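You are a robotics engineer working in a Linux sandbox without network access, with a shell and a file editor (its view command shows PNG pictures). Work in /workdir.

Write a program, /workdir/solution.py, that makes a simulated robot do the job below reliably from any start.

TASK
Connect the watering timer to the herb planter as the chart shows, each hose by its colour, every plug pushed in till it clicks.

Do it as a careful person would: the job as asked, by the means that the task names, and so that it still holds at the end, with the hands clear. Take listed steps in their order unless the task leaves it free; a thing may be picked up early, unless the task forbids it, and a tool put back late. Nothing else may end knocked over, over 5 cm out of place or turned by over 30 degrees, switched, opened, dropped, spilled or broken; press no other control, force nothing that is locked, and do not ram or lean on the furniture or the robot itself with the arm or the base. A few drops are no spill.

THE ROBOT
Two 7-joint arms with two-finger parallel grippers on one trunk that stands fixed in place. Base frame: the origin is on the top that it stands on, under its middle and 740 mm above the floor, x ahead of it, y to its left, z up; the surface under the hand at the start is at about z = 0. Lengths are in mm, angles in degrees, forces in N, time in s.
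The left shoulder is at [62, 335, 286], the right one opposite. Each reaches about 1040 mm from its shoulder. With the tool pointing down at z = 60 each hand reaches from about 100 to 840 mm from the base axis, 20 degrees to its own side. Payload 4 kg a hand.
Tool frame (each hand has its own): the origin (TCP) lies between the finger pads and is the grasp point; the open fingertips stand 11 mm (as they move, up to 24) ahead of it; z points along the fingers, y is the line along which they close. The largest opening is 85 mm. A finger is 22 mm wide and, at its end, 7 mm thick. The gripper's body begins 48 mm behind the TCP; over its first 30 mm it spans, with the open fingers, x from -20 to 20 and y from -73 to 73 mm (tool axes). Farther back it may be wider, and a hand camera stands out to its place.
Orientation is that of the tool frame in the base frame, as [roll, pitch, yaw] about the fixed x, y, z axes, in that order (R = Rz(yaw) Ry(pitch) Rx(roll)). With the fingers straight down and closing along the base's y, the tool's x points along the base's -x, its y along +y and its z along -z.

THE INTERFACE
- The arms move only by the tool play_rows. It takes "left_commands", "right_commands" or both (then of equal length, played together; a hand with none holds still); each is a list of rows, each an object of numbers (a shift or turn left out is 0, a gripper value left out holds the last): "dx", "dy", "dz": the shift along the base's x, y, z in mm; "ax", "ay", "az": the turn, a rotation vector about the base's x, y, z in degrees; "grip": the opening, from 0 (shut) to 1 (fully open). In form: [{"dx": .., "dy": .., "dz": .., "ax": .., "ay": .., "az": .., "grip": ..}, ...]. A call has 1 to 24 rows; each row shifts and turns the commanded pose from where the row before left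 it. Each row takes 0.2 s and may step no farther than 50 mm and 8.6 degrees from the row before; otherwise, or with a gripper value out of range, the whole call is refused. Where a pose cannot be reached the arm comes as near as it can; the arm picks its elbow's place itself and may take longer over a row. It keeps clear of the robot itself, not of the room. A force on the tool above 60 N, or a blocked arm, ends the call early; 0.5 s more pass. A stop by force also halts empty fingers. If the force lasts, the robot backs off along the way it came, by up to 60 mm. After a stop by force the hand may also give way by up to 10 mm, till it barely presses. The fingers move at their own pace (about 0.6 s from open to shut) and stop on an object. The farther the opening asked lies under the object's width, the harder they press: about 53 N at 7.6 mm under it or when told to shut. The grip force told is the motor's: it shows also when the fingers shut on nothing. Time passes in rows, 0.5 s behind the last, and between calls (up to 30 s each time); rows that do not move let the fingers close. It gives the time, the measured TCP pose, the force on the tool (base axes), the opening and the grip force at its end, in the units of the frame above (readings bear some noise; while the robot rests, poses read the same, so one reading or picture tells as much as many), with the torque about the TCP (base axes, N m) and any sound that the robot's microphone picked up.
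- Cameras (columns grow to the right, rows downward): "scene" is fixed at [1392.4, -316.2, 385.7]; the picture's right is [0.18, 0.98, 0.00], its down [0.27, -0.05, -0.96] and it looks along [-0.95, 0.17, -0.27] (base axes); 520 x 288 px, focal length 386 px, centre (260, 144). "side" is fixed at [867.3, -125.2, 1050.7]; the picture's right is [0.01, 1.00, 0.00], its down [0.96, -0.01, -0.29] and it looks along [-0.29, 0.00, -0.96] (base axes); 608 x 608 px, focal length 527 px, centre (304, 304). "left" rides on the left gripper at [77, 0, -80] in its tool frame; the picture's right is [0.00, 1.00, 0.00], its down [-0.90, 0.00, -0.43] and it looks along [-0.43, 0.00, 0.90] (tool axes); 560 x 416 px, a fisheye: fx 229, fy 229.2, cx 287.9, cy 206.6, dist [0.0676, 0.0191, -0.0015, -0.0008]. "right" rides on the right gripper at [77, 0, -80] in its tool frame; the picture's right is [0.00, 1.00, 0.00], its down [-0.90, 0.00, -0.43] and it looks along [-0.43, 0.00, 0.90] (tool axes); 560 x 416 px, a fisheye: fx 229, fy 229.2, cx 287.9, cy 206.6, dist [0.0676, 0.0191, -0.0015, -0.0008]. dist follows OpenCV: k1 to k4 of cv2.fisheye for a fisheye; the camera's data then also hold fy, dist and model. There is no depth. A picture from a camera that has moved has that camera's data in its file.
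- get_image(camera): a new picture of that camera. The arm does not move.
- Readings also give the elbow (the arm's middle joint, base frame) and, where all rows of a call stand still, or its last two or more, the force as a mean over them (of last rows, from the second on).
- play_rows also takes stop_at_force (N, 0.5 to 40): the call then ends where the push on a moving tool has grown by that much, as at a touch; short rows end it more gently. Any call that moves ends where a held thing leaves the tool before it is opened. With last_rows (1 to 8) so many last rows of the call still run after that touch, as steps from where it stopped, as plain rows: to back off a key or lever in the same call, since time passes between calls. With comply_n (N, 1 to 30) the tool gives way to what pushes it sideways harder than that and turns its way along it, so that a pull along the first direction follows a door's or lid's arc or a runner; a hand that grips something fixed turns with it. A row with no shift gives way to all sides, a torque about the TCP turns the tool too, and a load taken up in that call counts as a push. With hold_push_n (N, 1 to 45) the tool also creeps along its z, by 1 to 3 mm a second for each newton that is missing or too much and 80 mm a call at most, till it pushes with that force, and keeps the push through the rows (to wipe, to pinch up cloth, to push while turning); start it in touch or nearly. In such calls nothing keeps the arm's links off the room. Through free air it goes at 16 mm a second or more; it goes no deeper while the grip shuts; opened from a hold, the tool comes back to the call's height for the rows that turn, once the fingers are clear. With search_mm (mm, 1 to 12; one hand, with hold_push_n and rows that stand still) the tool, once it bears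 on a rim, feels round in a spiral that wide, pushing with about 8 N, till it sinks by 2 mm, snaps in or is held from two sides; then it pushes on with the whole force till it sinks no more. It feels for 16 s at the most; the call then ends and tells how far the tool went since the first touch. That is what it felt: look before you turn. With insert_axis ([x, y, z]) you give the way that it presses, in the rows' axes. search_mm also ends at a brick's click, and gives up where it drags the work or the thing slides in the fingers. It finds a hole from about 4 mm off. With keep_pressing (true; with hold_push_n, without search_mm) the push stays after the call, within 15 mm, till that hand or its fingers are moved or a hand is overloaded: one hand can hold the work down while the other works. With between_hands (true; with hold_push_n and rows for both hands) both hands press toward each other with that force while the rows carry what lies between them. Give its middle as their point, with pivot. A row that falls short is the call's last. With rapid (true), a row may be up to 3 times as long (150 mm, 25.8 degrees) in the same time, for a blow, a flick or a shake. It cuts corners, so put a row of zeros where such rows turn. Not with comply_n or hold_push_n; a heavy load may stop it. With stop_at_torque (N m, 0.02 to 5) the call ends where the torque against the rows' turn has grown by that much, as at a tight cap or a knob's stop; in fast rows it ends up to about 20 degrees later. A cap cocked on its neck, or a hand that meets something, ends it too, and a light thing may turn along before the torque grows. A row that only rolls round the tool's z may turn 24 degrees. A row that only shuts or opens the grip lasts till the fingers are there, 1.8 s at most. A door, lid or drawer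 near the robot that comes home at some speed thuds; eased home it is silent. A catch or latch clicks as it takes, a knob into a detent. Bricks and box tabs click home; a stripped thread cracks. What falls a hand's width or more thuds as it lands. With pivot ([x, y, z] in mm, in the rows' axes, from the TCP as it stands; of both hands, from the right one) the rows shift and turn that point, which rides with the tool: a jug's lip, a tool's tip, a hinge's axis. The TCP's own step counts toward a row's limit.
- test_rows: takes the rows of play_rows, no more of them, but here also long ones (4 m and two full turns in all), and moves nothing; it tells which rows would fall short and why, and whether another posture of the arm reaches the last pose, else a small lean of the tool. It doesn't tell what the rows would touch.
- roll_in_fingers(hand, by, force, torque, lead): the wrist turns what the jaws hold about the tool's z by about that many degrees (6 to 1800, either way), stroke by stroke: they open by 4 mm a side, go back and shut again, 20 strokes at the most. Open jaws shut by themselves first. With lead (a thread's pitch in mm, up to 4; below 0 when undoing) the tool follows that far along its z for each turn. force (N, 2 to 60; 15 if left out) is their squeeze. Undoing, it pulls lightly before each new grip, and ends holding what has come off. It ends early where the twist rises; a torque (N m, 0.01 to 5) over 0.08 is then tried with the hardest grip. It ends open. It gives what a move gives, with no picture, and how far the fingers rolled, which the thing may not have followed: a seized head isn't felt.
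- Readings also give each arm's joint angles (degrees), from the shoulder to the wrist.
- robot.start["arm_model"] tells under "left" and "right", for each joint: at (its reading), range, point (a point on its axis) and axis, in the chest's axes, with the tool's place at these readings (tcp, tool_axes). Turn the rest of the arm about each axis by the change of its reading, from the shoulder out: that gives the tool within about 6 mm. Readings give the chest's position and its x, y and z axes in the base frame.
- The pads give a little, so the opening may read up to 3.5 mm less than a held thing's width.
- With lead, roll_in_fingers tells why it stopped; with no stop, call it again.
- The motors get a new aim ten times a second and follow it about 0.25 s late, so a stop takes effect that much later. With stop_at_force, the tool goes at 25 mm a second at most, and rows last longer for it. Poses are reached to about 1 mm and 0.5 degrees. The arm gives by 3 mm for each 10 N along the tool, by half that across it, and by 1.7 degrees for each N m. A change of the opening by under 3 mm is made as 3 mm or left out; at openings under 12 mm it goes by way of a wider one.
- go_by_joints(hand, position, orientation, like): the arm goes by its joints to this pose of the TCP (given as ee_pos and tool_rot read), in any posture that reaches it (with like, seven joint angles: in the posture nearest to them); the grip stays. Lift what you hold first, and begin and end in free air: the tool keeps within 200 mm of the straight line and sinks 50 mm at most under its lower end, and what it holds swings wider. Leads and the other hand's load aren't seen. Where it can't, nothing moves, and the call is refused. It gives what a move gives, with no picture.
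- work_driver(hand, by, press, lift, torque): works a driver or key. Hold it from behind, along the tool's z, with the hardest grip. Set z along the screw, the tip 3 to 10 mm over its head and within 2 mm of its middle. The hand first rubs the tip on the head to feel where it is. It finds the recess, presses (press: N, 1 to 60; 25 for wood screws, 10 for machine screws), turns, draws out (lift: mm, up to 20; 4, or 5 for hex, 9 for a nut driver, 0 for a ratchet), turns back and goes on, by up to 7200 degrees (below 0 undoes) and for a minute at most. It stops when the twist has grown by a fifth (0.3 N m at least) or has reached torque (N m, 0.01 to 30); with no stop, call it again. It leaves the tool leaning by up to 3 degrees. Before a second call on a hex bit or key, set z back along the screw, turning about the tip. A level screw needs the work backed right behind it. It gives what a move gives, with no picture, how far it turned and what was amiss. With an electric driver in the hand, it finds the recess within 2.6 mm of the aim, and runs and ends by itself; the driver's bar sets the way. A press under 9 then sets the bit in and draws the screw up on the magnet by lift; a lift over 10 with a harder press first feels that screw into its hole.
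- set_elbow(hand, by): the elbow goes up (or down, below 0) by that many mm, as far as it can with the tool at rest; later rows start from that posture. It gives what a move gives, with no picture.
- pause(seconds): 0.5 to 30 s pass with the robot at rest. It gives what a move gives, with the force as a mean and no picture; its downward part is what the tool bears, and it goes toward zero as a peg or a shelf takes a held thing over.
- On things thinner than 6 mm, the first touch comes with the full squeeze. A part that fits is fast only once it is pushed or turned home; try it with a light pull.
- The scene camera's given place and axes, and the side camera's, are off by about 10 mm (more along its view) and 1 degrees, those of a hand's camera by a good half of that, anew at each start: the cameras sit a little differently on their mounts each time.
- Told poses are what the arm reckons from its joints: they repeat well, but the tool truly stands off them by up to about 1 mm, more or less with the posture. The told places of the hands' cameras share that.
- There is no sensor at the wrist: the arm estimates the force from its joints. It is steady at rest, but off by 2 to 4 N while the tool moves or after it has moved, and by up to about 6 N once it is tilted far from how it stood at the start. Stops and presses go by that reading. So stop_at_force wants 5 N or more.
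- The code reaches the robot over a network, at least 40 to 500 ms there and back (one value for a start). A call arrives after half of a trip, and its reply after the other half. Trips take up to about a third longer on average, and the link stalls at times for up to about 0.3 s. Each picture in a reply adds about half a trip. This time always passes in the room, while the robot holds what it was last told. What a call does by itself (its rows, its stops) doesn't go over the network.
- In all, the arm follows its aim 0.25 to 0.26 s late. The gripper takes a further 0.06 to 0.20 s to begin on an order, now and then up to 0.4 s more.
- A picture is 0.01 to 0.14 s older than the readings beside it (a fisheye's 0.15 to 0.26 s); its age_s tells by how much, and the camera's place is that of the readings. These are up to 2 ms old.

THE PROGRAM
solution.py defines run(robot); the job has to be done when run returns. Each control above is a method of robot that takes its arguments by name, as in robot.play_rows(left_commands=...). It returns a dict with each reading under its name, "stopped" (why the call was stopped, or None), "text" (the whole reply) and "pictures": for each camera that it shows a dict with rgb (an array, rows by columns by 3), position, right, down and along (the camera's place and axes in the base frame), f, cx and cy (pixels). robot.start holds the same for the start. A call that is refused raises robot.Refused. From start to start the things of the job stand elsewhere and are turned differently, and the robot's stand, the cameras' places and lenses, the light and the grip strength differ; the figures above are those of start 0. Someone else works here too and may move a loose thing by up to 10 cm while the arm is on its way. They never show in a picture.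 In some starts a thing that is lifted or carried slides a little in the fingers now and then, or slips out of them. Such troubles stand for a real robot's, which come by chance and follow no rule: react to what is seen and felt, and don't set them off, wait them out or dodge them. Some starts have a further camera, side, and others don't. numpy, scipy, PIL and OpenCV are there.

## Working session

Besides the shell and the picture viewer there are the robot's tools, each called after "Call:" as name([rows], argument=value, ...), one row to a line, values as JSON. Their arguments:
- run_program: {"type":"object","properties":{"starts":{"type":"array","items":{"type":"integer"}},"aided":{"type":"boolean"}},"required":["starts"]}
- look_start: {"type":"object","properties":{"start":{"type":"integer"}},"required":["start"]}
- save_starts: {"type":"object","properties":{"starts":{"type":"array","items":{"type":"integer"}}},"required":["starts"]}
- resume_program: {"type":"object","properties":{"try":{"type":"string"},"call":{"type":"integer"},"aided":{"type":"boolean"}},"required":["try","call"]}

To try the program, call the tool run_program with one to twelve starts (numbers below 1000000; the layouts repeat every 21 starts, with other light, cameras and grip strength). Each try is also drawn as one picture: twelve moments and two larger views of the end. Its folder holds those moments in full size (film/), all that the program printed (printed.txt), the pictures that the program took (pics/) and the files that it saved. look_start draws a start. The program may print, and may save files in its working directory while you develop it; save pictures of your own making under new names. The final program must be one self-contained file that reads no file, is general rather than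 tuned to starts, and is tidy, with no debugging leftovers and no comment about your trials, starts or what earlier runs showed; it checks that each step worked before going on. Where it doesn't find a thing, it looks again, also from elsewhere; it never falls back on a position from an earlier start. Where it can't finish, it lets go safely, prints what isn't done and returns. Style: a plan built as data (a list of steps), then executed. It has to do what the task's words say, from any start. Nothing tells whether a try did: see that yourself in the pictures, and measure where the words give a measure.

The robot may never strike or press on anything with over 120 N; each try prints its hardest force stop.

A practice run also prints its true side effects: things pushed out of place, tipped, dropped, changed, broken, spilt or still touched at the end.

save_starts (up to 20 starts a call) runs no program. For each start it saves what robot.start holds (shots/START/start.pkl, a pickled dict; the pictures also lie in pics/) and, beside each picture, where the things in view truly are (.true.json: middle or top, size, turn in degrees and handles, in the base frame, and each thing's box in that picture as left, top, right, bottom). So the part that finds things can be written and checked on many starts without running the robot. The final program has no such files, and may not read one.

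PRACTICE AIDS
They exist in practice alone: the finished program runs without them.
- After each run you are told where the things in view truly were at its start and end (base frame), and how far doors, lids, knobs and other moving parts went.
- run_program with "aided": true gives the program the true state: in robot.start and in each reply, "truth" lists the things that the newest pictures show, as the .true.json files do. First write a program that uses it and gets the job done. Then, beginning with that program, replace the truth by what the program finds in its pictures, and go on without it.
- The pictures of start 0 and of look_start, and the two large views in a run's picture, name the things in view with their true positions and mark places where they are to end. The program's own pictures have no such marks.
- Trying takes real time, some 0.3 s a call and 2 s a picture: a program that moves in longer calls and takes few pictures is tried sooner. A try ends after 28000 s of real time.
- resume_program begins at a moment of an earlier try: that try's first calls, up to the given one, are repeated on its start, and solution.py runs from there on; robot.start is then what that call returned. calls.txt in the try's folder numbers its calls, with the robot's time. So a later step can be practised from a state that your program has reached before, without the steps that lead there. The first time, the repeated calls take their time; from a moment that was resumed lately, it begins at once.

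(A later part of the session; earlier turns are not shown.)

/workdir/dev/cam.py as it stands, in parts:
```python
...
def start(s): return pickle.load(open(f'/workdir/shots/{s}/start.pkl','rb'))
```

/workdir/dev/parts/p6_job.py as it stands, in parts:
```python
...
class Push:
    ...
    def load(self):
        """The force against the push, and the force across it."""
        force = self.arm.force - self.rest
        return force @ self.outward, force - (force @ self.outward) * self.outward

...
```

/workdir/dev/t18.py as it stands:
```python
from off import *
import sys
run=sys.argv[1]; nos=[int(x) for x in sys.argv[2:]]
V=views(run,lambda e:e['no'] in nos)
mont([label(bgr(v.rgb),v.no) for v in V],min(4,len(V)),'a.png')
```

View /workdir/start0/pics/000_side.png

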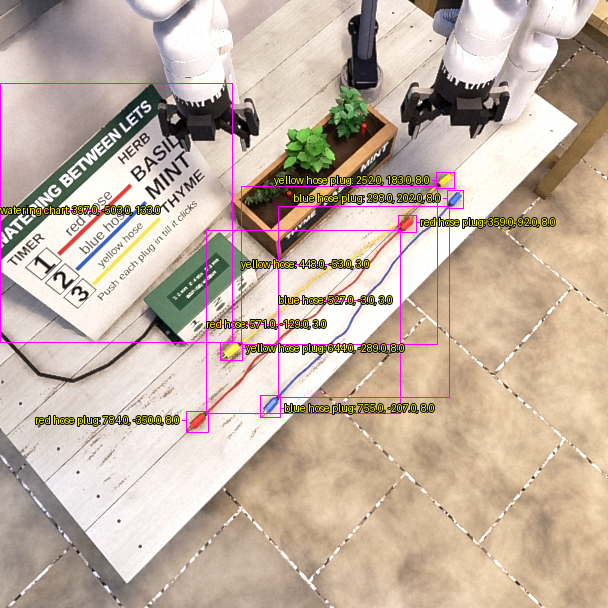

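```bash
cd /workdir/runs; for s in 10 3; do echo "== $s"; grep -v -E "push|hold|heard|gap |grasp|refit" 015_start$s/notes.txt | cut -c1-150 | awk '!seen[substr($0,index($0,"]"))]++' | head -50; done
```

```text
== 10
[27] [ 248.2 -134.5   45. ] 45.08 [ 1.6 -1.9 -2.2  0.1  0.2 -0.1]
[46] [ 488.  -375.1   45. ] 44.79 [ 3.5  2.4 12.3 -0.3  0.6  0.4]
[48] timer [[96, 42, 59], [61, 95, 64], [70, 66, 95]]
[48] planter [[42, 94, 29], [42, 49, 96], [94, 40, 31]]
[48] STEP the yellow hose into the right socket of the timer
[54] fit yellow [ 644.6 -387.7    8.8] y-45.8 p-2.3 m0.05 [-119.3  102.3    8.8]
[87] STEP the blue hose into the middle socket of the timer
[92] fit blue [ 616.6 -459.6    7.6] y-68.4 p3.3 m0.01 [-150.6   31.7    7.6]
[99] LAY [-150.6  115.     0. ] -68.45
[104] TROUBLE its plug could only be taken in a grip that does not suit the socket
[112] fit blue [ 677.9 -400.3    9. ] y-68.5 p2.6 m0.01 [-151.7  117.     9. ]
[146] STEP the red hose into the left socket of the timer
[151] fit red [ 543.1 -374.2    7.4] y-45.8 p3.4 m0.02 [-38.2  39.7   7.4]
[151] SWEEP [-38.2  22.9  32.3] [-38.2  84.7   8. ] 0.90
[155] landed [-0.1 -0.   0.2] [0.4 0.7 0.6]
[157] TROUBLE its plug lay too close to something else
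[165] fit red [ 580.5 -344.2    8.5] y-36.8 p1.2 m0.02 [-43.3  87.4   8.5]
[199] STEP the yellow hose into the left socket of the planter
[205] fit yellow [113.2  13.6   8.5] y157.2 p1.3 m0.02 [200.2   9.5   8.5]
[205] TROUBLE there is no room for the hand at its plug
[212] fit yellow [114.3  13.2  10.1] y157.5 p-0.1 m0.03 [199.1   9.9  10.1]
[219] fit yellow [114.7  13.1  10.6] y157.3 p-0.8 m0.03 [198.7  10.2  10.6]
[226] fit yellow [114.3  13.    9.9] y157.4 p-0.2 m0.03 [199.    9.8   9.9]
[233] fit yellow [114.2  13.2   9.5] y157.3 p0.2 m0.04 [199.2   9.9   9.5]
[240] fit yellow [114.1  13.1   9.2] y157.3 p-0.2 m0.03 [199.2   9.8   9.2]
[247] fit yellow [115.   13.1  11.3] y157.4 p-0.2 m0.03 [198.5  10.4  11.3]
[254] fit yellow [114.5  13.1   9.7] y157.5 p-0.2 m0.03 [198.9  10.    9.7]
[261] fit yellow [114.5  13.   10.1] y157.4 p-0.5 m0.04 [198.8  10.   10.1]
[263] STEP the red hose into the middle socket of the planter
[268] fit red [236.8  50.6   7.5] y133.4 p1.7 m0.01 [138.8 123.    7.5]
[303] STEP the blue hose into the right socket of the planter
[308] fit blue [239.9 -12.6   8.4] y164.0 p1.1 m0.04 [91.9 80.4  8.4]
[308] SWEEP [83.9 65.9 32.3] [105.5 104.9   8. ] 0.56
[312] landed [-0.3 -0.4 -0.2] [0.5 0.3 1.9]
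[322] fit blue [249.1  16.2   8. ] y150.7 p2.3 m0.02 [105.8 107.3   8. ]
RESULT [True, True, True, False, True, True]
== 3
[23] [318.6 -63.8  45. ] 45.10 [-4.9 -3.5 -2.6  0.2 -0.1  0.1]
[44] [ 556.9 -303.9   44.8] 44.95 [-3.   1.5  7.4 -0.5  0.8 -0.3]
[46] timer [[97, 48, 61], [62, 94, 63], [72, 66, 95]]
[46] planter [[44, 93, 31], [43, 47, 96], [94, 44, 33]]
[46] STEP the yellow hose into the right socket of the timer
[52] fit yellow [ 703.3 -246.4    8.1] y-25.1 p-2.2 m0.05 [-62.8 144.2   8.1]
[82] STEP the blue hose into the middle socket of the timer
[87] fit blue [ 717.  -397.2    8.4] y-55.3 p1.1 m0.01 [-179.1   47.4    8.4]
[121] STEP the red hose into the left socket of the timer
[126] fit red [ 794.8 -297.9    9. ] y-42.9 p-0.7 m0.03 [-163.8  172.6    9. ]
[133] LAY [-163.8  100.     0. ] -42.70
[137] TROUBLE its plug could only be taken in a grip that does not suit the socket
[145] fit red [ 745.6 -354.     7.8] y-61.9 p-0.0 m0.01 [-168.8   98.1    7.8]
[187] STEP the yellow hose into the left socket of the planter
[193] fit yellow [173.9 108.2   8.4] y137.2 p-1.3 m0.05 [223.9  19.7   8.4]
[193] TROUBLE there is no room for the hand at its plug
[200] fit yellow [174.5 108.    9.4] y137.6 p-2.3 m0.04 [223.3  20.    9.4]
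[207] fit yellow [172.7 108.6   6.7] y137.2 p-0.2 m0.04 [225.   19.2   6.7]
[214] fit yellow [174.2 107.8   8.6] y137.4 p-1.5 m0.04 [223.4  19.6   8.6]
[221] fit yellow [173.8 108.5   8. ] y137.1 p-0.4 m0.04 [224.2  19.8   8. ]
[228] fit yellow [174.5 108.    9.7] y137.1 p-0.9 m0.04 [223.3  20.    9.7]
[235] fit yellow [174.7 107.9   9.7] y137.4 p-2.1 m0.05 [223.1  20.1   9.7]
[242] fit yellow [174. 108.   9.] y136.9 p-0.5 m0.04 [223.7  19.7   9. ]
[249] fit yellow [174.  108.4   8.4] y137.1 p-0.3 m0.04 [223.9  19.9   8.4]
[251] STEP the red hose into the middle socket of the planter
[256] fit red [299.8   9.4   9.1] y137.3 p1.9 m0.06 [65.  38.6  9.1]
[256] SWEEP [65.  20.9 32.3] [65.  83.6  8. ] 0.90
[260] landed [0.4 0.  0.5] [0.2 2.5 1.6]
[262] TROUBLE its plug lay too close to something else
[270] fit red [323.5  43.4   9.4] y130.3 p8.2 m0.02 [72.2 79.4  9.4]
[277] LAY [ 72. 160.   0.] 130.38
[289] fit red [378.8 100.5   7.6] y123.5 p1.1 m0.02 [ 73.3 158.9   7.6]
[327] STEP the blue hose into the right socket of the planter
[332] fit blue [318.6  95.9   8.7] y146.6 p0.9 m0.03 [112.7 113.2   8.7]
RESULT [True, True, True, False, True, True]
```

View /workdir/runs/015_start10/film.png

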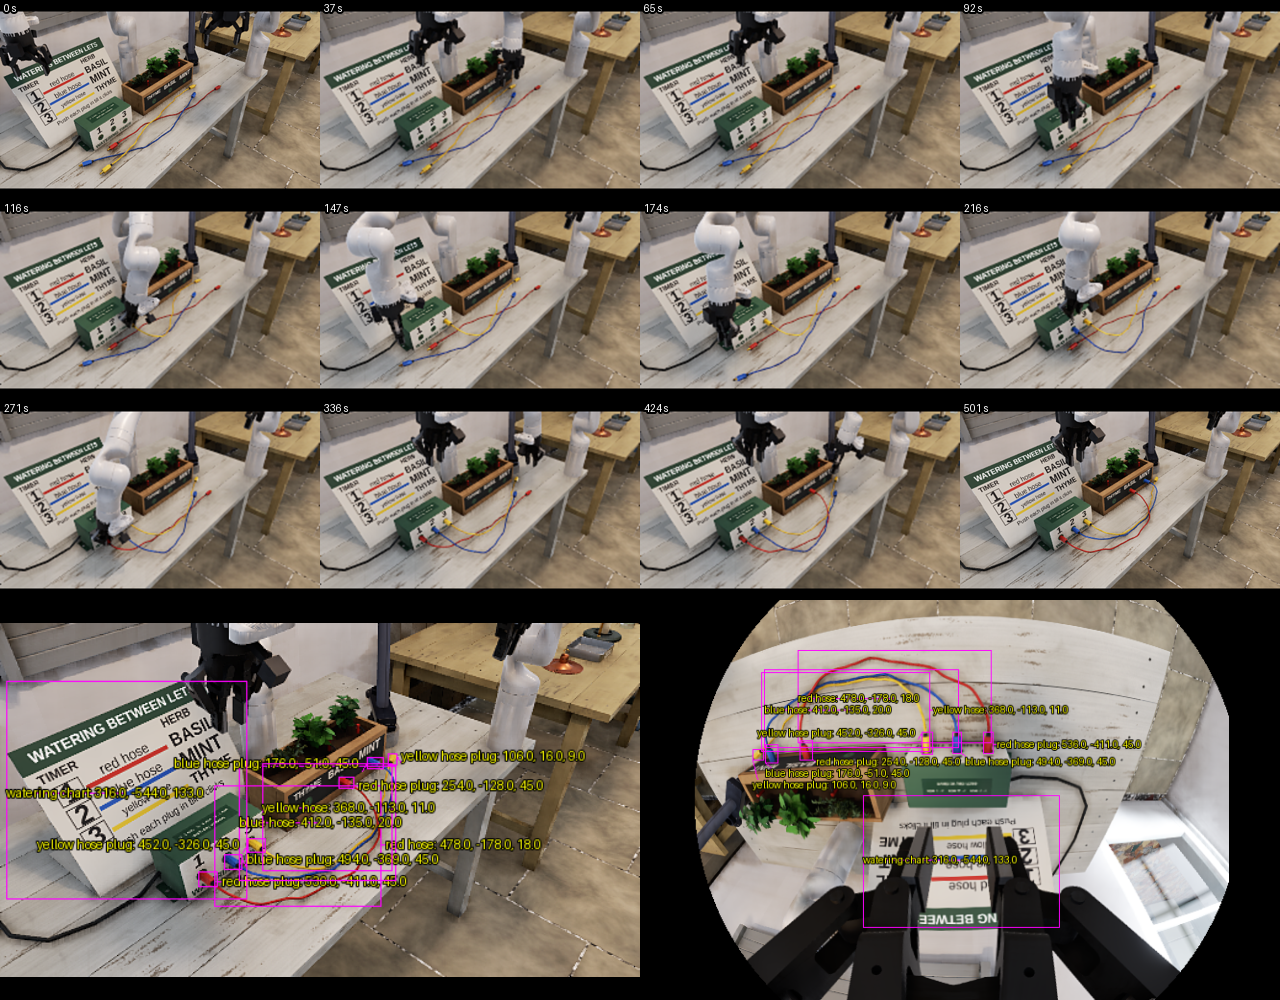

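```bash
cd /workdir/runs; for s in 37; do echo "== $s"; grep -v -E "push|hold|heard|refit" 015_start$s/notes.txt | cut -c1-130 | sed -n '5,200p' | awk 'NR>8' | head -120; done
```

```text
== 37
   [94] STOPPED stopped in row 6 (right hand): the force on the tool changed by as much as was asked; the commanded pose now lies 
[94] TROUBLE the right arm was stopped in row 2 (right hand): the arm was blocked; the commanded pose is now the measured one
[102] fit yellow [ 721.5 -444.9    8.4] y-38.2 p-0.1 m0.04 [-214.4  116.     8.4]
[105] grasp tilt 15 roll 0 gap 28 z 26.7 cost 0.2
[109] gap 16.00 [0.4 0.1 0.3] [ 1.2  1.8 -0.3]
   [139] STOPPED stopped in row 2 (right hand): the arm was blocked; the commanded pose is now the measured one
[139] LAY [-214.3  115.     0. ] -38.43
   [141] STOPPED stopped in row 4 (right hand): the held thing left the tool; the commanded pose is now the measured one
[141] TROUBLE the right arm was stopped in row 4 (right hand): the held thing left the tool; the commanded pose is now the measure
[151] fit yellow [ 459.4 -320.1   43.9] y-134.1 p-4.9 m0.03 [58.8 18.1 43.9]
[154] grasp tilt 11 roll 0 gap 28 z 64.2 cost 0.1
[158] gap 16.00 [-0.8 -0.4  0.6] [-1.   2.6  0.1]
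[216] LAY [ 59.8 115.    0. ] -85.19
   [220] STOPPED stopped in row 4 (right hand): the force on the tool changed by as much as was asked; the commanded pose now lies
[220] TROUBLE the plug did not click
[228] fit yellow [ 666.9 -303.7    9.7] y-60.6 p-0.9 m0.04 [-75.8 176.8   9.7]
[231] grasp tilt 15 roll 0 gap 28 z 26.7 cost 11.8
[235] gap 4.50 [ 0.3 -0.3 -0. ] [0.4 1.2 0.6]
[235] LAY [-75.8 115.    0. ] -60.39
[239] TROUBLE its plug could only be taken in a grip that does not suit the socket
[247] fit yellow [ 621.6 -349.7    9.7] y-73.7 p-1.6 m0.04 [-76.5 112.3   9.7]
[250] grasp tilt 15 roll 0 gap 28 z 26.7 cost 11.8
[254] gap 4.50 [ 0.2 -0.8 -0.1] [-1.3  1.9 -0.4]
[254] LAY [-76.2 100.    0. ] -73.31
[258] TROUBLE its plug could only be taken in a grip that does not suit the socket
[266] fit yellow [ 613.2 -363.8    9.8] y-75.2 p1.1 m0.03 [-80.6  96.4   9.8]
[269] grasp tilt 15 roll 0 gap 28 z 26.7 cost 12.3
[273] gap 7.30 [0.1 0.5 0.1] [-0.4  0.5  0.4]
[273] LAY [-80.3 145.    0. ] -74.72
[277] TROUBLE its plug could only be taken in a grip that does not suit the socket
[285] fit yellow [ 649.  -334.9    9.5] y-66.6 p3.1 m0.03 [-85.4 142.1   9.5]
[285] SWEEP [-91.4 157.5  32.3] [-75.2 116.    8. ] 0.56
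   [290] STOPPED stopped in row 6 (right hand): the force on the tool changed by as much as was asked; the commanded pose now lies
[290] landed [0.1 0.6 8.9] [-0.7  2.2  0.5]
   [295] STOPPED stopped in row 5 (right hand): the force on the tool changed by as much as was asked; the commanded pose now lies
[295] landed [ 0.4 -0.2  9.5] [-1.2  1.1  0.1]
   [300] STOPPED stopped in row 5 (right hand): the force on the tool changed by as much as was asked; the commanded pose now lies
[300] landed [0.4 0.1 9.8] [0.5 1.3 1.6]
   [305] STOPPED stopped in row 5 (right hand): the force on the tool changed by as much as was asked; the commanded pose now lies
[305] landed [ 0.7 -0.9  9.5] [-1.4  2.6 -1.1]
   [310] STOPPED stopped in row 5 (right hand): the force on the tool changed by as much as was asked; the commanded pose now lies
[310] landed [ 0.2 -0.3  9.7] [-1.6  1.1  0.2]
[314] TROUBLE its plug lay too close to something else
[323] fit yellow [ 634.6 -347.     9.8] y-70.6 p3.3 m0.04 [-83.8 123.4   9.8]
[326] grasp tilt 15 roll 0 gap 22 z 26.7 cost 0.8
[330] gap 16.00 [1.  0.2 1.6] [-2.8  0.8  2.7]
[382] STEP the blue hose into the middle socket of the timer
[387] fit blue [ 667.6 -340.7    8.6] y-51.5 p0.3 m0.01 [-102.6  151.2    8.6]
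[390] grasp tilt 15 roll 0 gap 28 z 26.7 cost 0.2
[394] gap 16.00 [ 0.7 -0.1  0.7] [-0.3  2.3  0.8]
[427] STEP the red hose into the left socket of the timer
[432] fit red [ 609.9 -440.6    8.1] y-39.5 p1.3 m0.01 [-132.8   39.9    8.1]
[435] grasp tilt -0 roll 0 gap 28 z 26.5 cost 6.0
[439] gap 16.50 [ 0.3 -0.2 -0.5] [0.1 2.7 0.4]
[439] LAY [-132.6  115.     0. ] -39.96
[444] TROUBLE its plug could only be taken in a grip that does not suit the socket
[452] fit red [ 665.4 -386.9    8.2] y-35.6 p0.9 m0.02 [-133.8  117.1    8.2]
[455] grasp tilt 15 roll 0 gap 28 z 26.7 cost 0.2
[459] gap 16.00 [-0.2 -0.1  0.4] [-0.4  2.8  0.6]
[488] STEP the yellow hose into the left socket of the planter
[494] fit yellow [168.4 -39.4   8.1] y145.0 p4.3 m0.03 [123.1  10.5   8.1]
[494] SWEEP [125.5  23.8  32.3] [139.1  99.1   8. ] 5.55
   [498] STOPPED stopped in row 6 (left hand): the force on the tool changed by as much as was asked; the commanded pose now lies 
[498] landed [ 0.5 -0.   5.8] [-1.8  2.2  1.7]
   [503] STOPPED stopped in row 6 (left hand): the force on the tool changed by as much as was asked; the commanded pose now lies 
[503] landed [-1.   0.3  6.5] [-1.2  1.2 -0.1]
   [508] STOPPED stopped in row 6 (left hand): the force on the tool changed by as much as was asked; the commanded pose now lies 
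[508] landed [ 0.7 -0.1  6.4] [-1.  -0.1 -0.2]
   [513] STOPPED stopped in row 5 (left hand): the force on the tool changed by as much as was asked; the commanded pose now lies 
[513] landed [-0.3  0.8  7.1] [-1.1  0.5  1. ]
   [518] STOPPED stopped in row 6 (left hand): the force on the tool changed by as much as was asked; the commanded pose now lies 
[518] landed [-0.4 -0.3  6.9] [-0.9  1.5  1.8]
[522] TROUBLE its plug lay too close to something else
[530] fit yellow [169.2 -35.8  10.6] y151.4 p5.7 m0.03 [125.1  13.7  10.6]
[530] SWEEP [128.4  24.7  32.3] [150.8 100.    8. ] 5.30
   [534] STOPPED stopped in row 6 (left hand): the force on the tool changed by as much as was asked; the commanded pose now lies 
[534] landed [-0.1 -0.4  6.4] [-0.5  0.3 -0.2]
   [539] STOPPED stopped in row 6 (left hand): the force on the tool changed by as much as was asked; the commanded pose now lies 
[539] landed [-0.4 -0.3  6.4] [-0.2  2.4  0.6]
   [544] STOPPED stopped in row 6 (left hand): the force on the tool changed by as much as was asked; the commanded pose now lies 
[544] landed [ 0.6 -0.2  6.4] [-1.1  0.5  1.7]
   [549] STOPPED stopped in row 6 (left hand): the force on the tool changed by as much as was asked; the commanded pose now lies 
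[549] landed [-0.1 -0.3  6.9] [-1.   1.1  0.8]
   [554] STOPPED stopped in row 6 (left hand): the force on the tool changed by as much as was asked; the commanded pose now lies 
[554] landed [ 0.4 -0.6  6.7] [-0.7  1.4  0.1]
[558] TROUBLE its plug lay too close to something else
[566] fit yellow [168.8 -33.4  10.6] y155.5 p6.2 m0.03 [127.1  15.1  10.6]
[566] SWEEP [131.8  27.7  32.3] [158.8  99.3  10.6] 5.55
   [570] STOPPED stopped in row 6 (left hand): the force on the tool changed by as much as was asked; the commanded pose now lies 
[570] landed [ 0.2 -0.6  5.6] [-1.9  1.2  1.1]
   [575] STOPPED stopped in row 6 (left hand): the force on the tool changed by as much as was asked; the commanded pose now lies 
[575] landed [ 0.5 -1.2  5.6] [-1.   1.6  0.6]
   [580] STOPPED stopped in row 6 (left hand): the force on the tool changed by as much as was asked; the commanded pose now lies 
[580] landed [0.2 0.4 5.5] [-0.5  1.9  0.2]
   [585] STOPPED stopped in row 6 (left hand): the force on the tool changed by as much as was asked; the commanded pose now lies 
[585] landed [0.5 0.  5.3] [-1.1  1.4  0. ]
   [590] STOPPED stopped in row 6 (left hand): the force on the tool changed by as much as was asked; the commanded pose now lies 
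[590] landed [0.1 0.4 5.5] [-1.4  1.9  0. ]
[594] TROUBLE its plug lay too close to something else
[602] fit yellow [167.4 -33.9   9.4] y156.4 p6.6 m0.03 [127.7  13.8   9.4]
[602] SWEEP [132.7  26.3  32.3] [160.8  97.5   9.4] 5.55
   [606] STOPPED stopped in row 6 (left hand): the force on the tool changed by as much as was asked; the commanded pose now lies 
[606] landed [0.5 0.1 5.8] [-2.   1.9  0.3]
   [611] STOPPED stopped in row 6 (left hand): the force on the tool changed by as much as was asked; the commanded pose now lies 
[611] landed [ 0.7 -0.3  6.2] [-2.1  1.1  1.3]
   [616] STOPPED stopped in row 6 (left hand): the force on the tool changed by as much as was asked; the commanded pose now lies 
[616] landed [ 0.4 -0.2  6.2] [-2.6  1.1  0.1]
   [621] STOPPED stopped in row 5 (left hand): the force on the tool changed by as much as was asked; the commanded pose now lies 
[621] landed [-0.6  0.3  6.2] [-1.5  1.1 -0.1]
   [626] STOPPED stopped in row 6 (left hand): the force on the tool changed by as much as was asked; the commanded pose now lies 
[626] landed [0.1 0.1 6. ] [-1.3  2.6  0.3]
[630] TROUBLE its plug lay too close to something else
[638] fit yellow [166.  -32.1   8.9] y157.4 p7.3 m0.03 [129.9  14.    8.9]
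[638] SWEEP [135.1  26.4  32.3] [164.4  97.1   8.9] 5.55
   [642] STOPPED stopped in row 6 (left hand): the force on the tool changed by as much as was asked; the commanded pose now lies 
[642] landed [0.5 0.5 5.8] [-1.3  1.6  0.9]
   [647] STOPPED stopped in row 6 (left hand): the force on the tool changed by as much as was asked; the commanded pose now lies 
[647] landed [-0.6 -0.2  6.3] [-1.3  1.1  0.2]
   [652] STOPPED stopped in row 6 (left hand): the force on the tool changed by as much as was asked; the commanded pose now lies 
[652] landed [-0.1 -0.5  6.4] [-1.6  1.2 -0.2]
```

```bash
cd /workdir/dev; OMP_NUM_THREADS=1 python t18.py 015_start37 226 245 264 283 321 492 494 497 2>&1 | tail -3; python - <<'E'
import pickle
L=pickle.load(open('/workdir/runs/015_start37/log.pkl','rb'))
print([(e['no'],e['fn']) for e in L if 220<e['no']<330 or 488<e['no']<500])
E
```

```text
  File "/workdir/dev/mont.py", line 3, in mont
    h=max(i.shape[0] for i in ims); w=max(i.shape[1] for i in ims)
ValueError: max() iterable argument is empty
[(225, 'look_from'), (227, 'look_from'), (229, 'look_from'), (232, 'look_from'), (244, 'look_from'), (246, 'look_from'), (248, 'look_from'), (251, 'look_from'), (263, 'look_from'), (265, 'look_from'), (267, 'look_from'), (270, 'look_from'), (282, 'look_from'), (284, 'look_from'), (286, 'look_from'), (320, 'look_from'), (322, 'look_from'), (324, 'look_from'), (327, 'look_from'), (491, 'look_from'), (493, 'look_from'), (495, 'look_from')]
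```

```bash
cd /workdir/dev; OMP_NUM_THREADS=1 python t18.py 015_start37 227 246 284 491 493 495 2>&1 | tail -3; python - <<'E'
import cv2
a=cv2.imread('/workdir/dev/a.png'); print(a.shape)
cv2.imwrite('/workdir/dev/a.png',cv2.resize(a,None,fx=0.75,fy=0.75,interpolation=cv2.INTER_AREA))
E
```

```text
(832, 2240, 3)
```

View /workdir/dev/a.png

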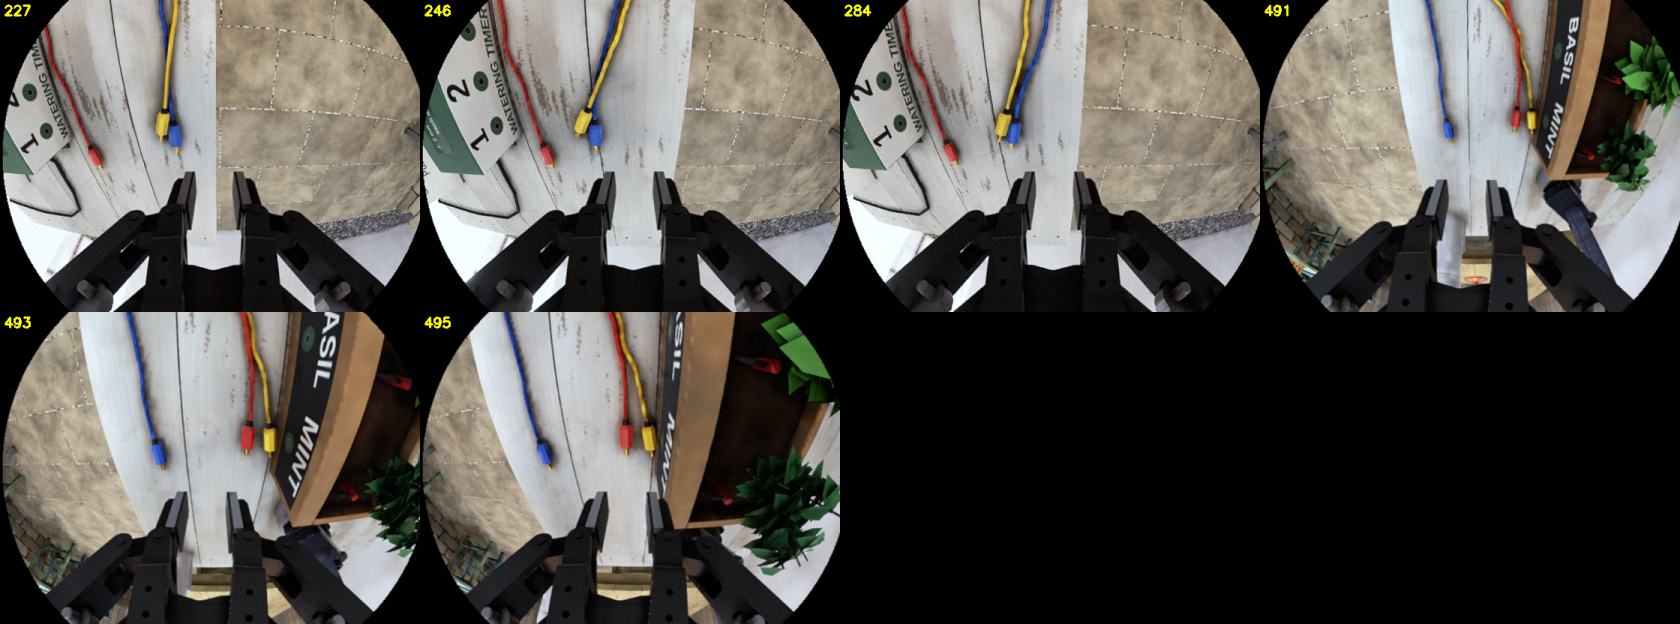

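```bash
cd /workdir/runs; for r in 010* 011* 012* 013*; do python - $r <<'E'
import pickle,sys,os,numpy as np
np.set_printoptions(suppress=True,linewidth=220,precision=0)
f=f'/workdir/runs/{sys.argv[1]}/calls.pkl'
if os.path.exists(f):
    C=pickle.load(open(f,'rb'))
    for n,k,arg,r in C:
        if r.get('stopped') and 'as much as was asked' not in r['stopped']:
            h=arg.get('hand') or ('left' if 'left_commands' in arg else 'right')
            print(sys.argv[1],n,h[0],np.array(r[h+'_ee_pos']),np.array(r[h+'_tool_rot']),'q',np.array(r[h+'_joint angles']),'el',np.array(r[h+'_elbow']),r['stopped'][:90])
E
done; grep -il "stopped" 01[0-3]*/printed.txt; grep -ih "stopped" 01[0-3]*/printed.txt | cut -c1-200 | head; cat ../dev/kin.py; python - <<'E'
import pickle,numpy as np
st=pickle.load(open('/workdir/shots/7/start.pkl','rb'))
print(st['arm_model']['right'])
E
```

```text
012_start7 9 r [ 601. -238.  170.] [-180.   35.   45.] q [ 20.  68.   7.  27.  12. 117.  33.] el [ 429. -205.  446.] stopped in row 5 (right hand): the arm was blocked (upper arm on something outside); the c
012_start7 21 r [ 660. -273.   91.] [180.  19.  -1.] q [  6.  70.   9.  29. -10. 101.  -3.] el [ 453. -291.  431.] stopped in row 2 (right hand): the arm was blocked (upper arm on something outside); the c
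013_start1 207 l [380.  38.  40.] [-172.    8.  -18.] q [ 48.  44.   5.  97.   1.  49. -26.] el [259. 116. 589.] stopped in row 2 (left hand): the held thing left the tool; the commanded pose is now the 
011_start7/printed.txt
012_start7/printed.txt
013_start1/printed.txt
   [21] STOPPED stopped in row 2 (right hand): the arm was blocked (upper arm on something outside); the commanded pose is now the measured one
   [9] STOPPED stopped in row 5 (right hand): the arm was blocked (upper arm on something outside); the commanded pose is now the measured one
   [21] STOPPED stopped in row 2 (right hand): the arm was blocked (upper arm on something outside); the commanded pose is now the measured one
[207] STOPPED stopped in row 2 (left hand): the held thing left the tool; the commanded pose is now the measured one
import numpy as np
from scipy.spatial.transform import Rotation as Rot
from scipy.optimize import least_squares
class Kin:
    def __init__(s,start,h):
        m=start['arm_model'][h]; s.at=np.array(m['at']); s.rng=np.array(m['range']); c=np.array(start['chest position'])
        s.pt=np.array(m['point'])+c; s.ax=np.array(m['axis']); s.ax/=np.linalg.norm(s.ax,axis=1)[:,None]
        s.tcp=np.array(m['tcp'])+c; s.R=np.array(m['tool_axes']).T
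    def fk(s,q):
        R=np.eye(3); t=np.zeros(3); P=[]; A=[]
        for i in range(7):
            P.append(R@s.pt[i]+t); A.append(R@s.ax[i])
            Q=Rot.from_rotvec(s.ax[i]*np.radians(q[i]-s.at[i])).as_matrix()
            t=R@(s.pt[i]-Q@s.pt[i])+t; R=R@Q
        return R@s.tcp+t,R@s.R,np.array(P),np.array(A)
    def ik(s,p,R,q0,w=.02):
        q0=np.array(q0,float)
        def f(q):
            a,b,P,A=s.fk(q)
            return np.r_[a-p,Rot.from_matrix(b@R.T).as_rotvec(degrees=True)*3,w*(q-q0)]
        r=least_squares(f,np.clip(q0,s.rng[:,0]+1,s.rng[:,1]-1),bounds=s.rng.T)
        return r.x,np.linalg.norm(r.fun[:6]),s.fk(r.x)[2]
{'at': [-42.19, 32.84, -85.08, 79.88, 32.87, 95.82, 141.77], 'range': [[-175.0, 175.0], [-126.0, 126.0], [-175.0, 175.0], [2.0, 145.0], [-175.0, 175.0], [-117.0, 117.0], [-175.0, 175.0]], 'point': [[60.0, -330.0, -128.3], [56.4, -334.0, 0.0], [136.6, -415.3, 176.8], [217.6, -488.0, 357.0], [377.0, -355.8, 381.7], [459.7, -290.5, 392.5], [459.6, -290.2, 225.0]], 'axis': [[0.0, 0.0, 1.0], [0.6716, 0.7409, 0.0], [-0.4018, 0.3642, -0.8402], [-0.5626, 0.6257, 0.5403], [-0.7819, -0.6151, -0.1019], [-0.6183, 0.7859, 0.0005], [-0.0001, -0.0007, 1.0]], 'slides': [False, False, False, False, False, False, False], 'tcp': [459.6, -290.1, 83.0], 'tool_axes': [[-1.0, 0.0006, -0.0001], [0.0006, 1.0, 0.0007], [0.0001, 0.0007, -1.0]]}
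```

```bash
cd /workdir/runs; grep -v -E "push|hold|heard|refit" 015_start2/notes.txt | cut -c1-130 | sed -n '12,30p'; cd ../dev; python - <<'E'
import pickle
L=pickle.load(open('/workdir/runs/015_start2/log.pkl','rb'))
print([(e['no']) for e in L if 120<e['no']<200])
E
```

```text
[97] gap 16.00 [0.  0.1 0.4] [ 0.2 -2.2  1.3]
[126] STEP the red hose into the left socket of the timer
[131] fit red [ 522.  -347.6    4.3] y128.0 p28.8 m0.21 [-5.  43.5  4.3]
[131] SWEEP [-3.  27.1 32.3] [-10.4  88.2   4.3] 0.90
   [135] STOPPED stopped in row 2 (right hand): the force on the tool changed by as much as was asked; the commanded pose now lies
[135] landed [ 1.8  2.6 35.4] [-1.2  0.4 10.1]
   [137] STOPPED stopped in row 6 (right hand): the held thing left the tool; the commanded pose is now the measured one
   [140] STOPPED stopped in row 3 (right hand): the force on the tool changed by as much as was asked; the commanded pose now lies
[140] landed [16.  15.4 25.1] [0.5 0.4 6.8]
   [145] STOPPED stopped in row 4 (right hand): the force on the tool changed by as much as was asked; the commanded pose now lies
[145] landed [17.7 20.9 21.4] [7.9 7.5 1. ]
   [150] STOPPED stopped in row 5 (right hand): the force on the tool changed by as much as was asked; the commanded pose now lies
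[150] landed [18.1 17.7 21.2] [ 6.1  8.8 -1.1]
   [155] STOPPED stopped in row 3 (right hand): the force on the tool changed by as much as was asked; the commanded pose now lies
[155] landed [18.7 17.7 21.9] [ 8.5  6.4 -1.4]
[159] TROUBLE its plug lay too close to something else
[167] fit red [ 523.9 -349.7    7.1] y-51.0 p2.7 m0.33 [-7.9 43.4  7.1]
[173] fit red [ 524.3 -350.     6.8] y-50.4 p2.7 m0.33 [-8.3 43.4  6.8]
[179] fit red [ 524.1 -349.7    7.4] y-50.7 p2.0 m0.34 [-8.  43.5  7.4]
[128, 130, 132, 164, 166, 168, 170, 172, 174, 176, 178, 180, 182, 184, 186, 188, 190, 193, 195, 197, 199]
```

```bash
cd /workdir/dev; OMP_NUM_THREADS=1 python t18.py 015_start2 128 130 132 2>&1 | tail -3
```

```text
(no output)
```

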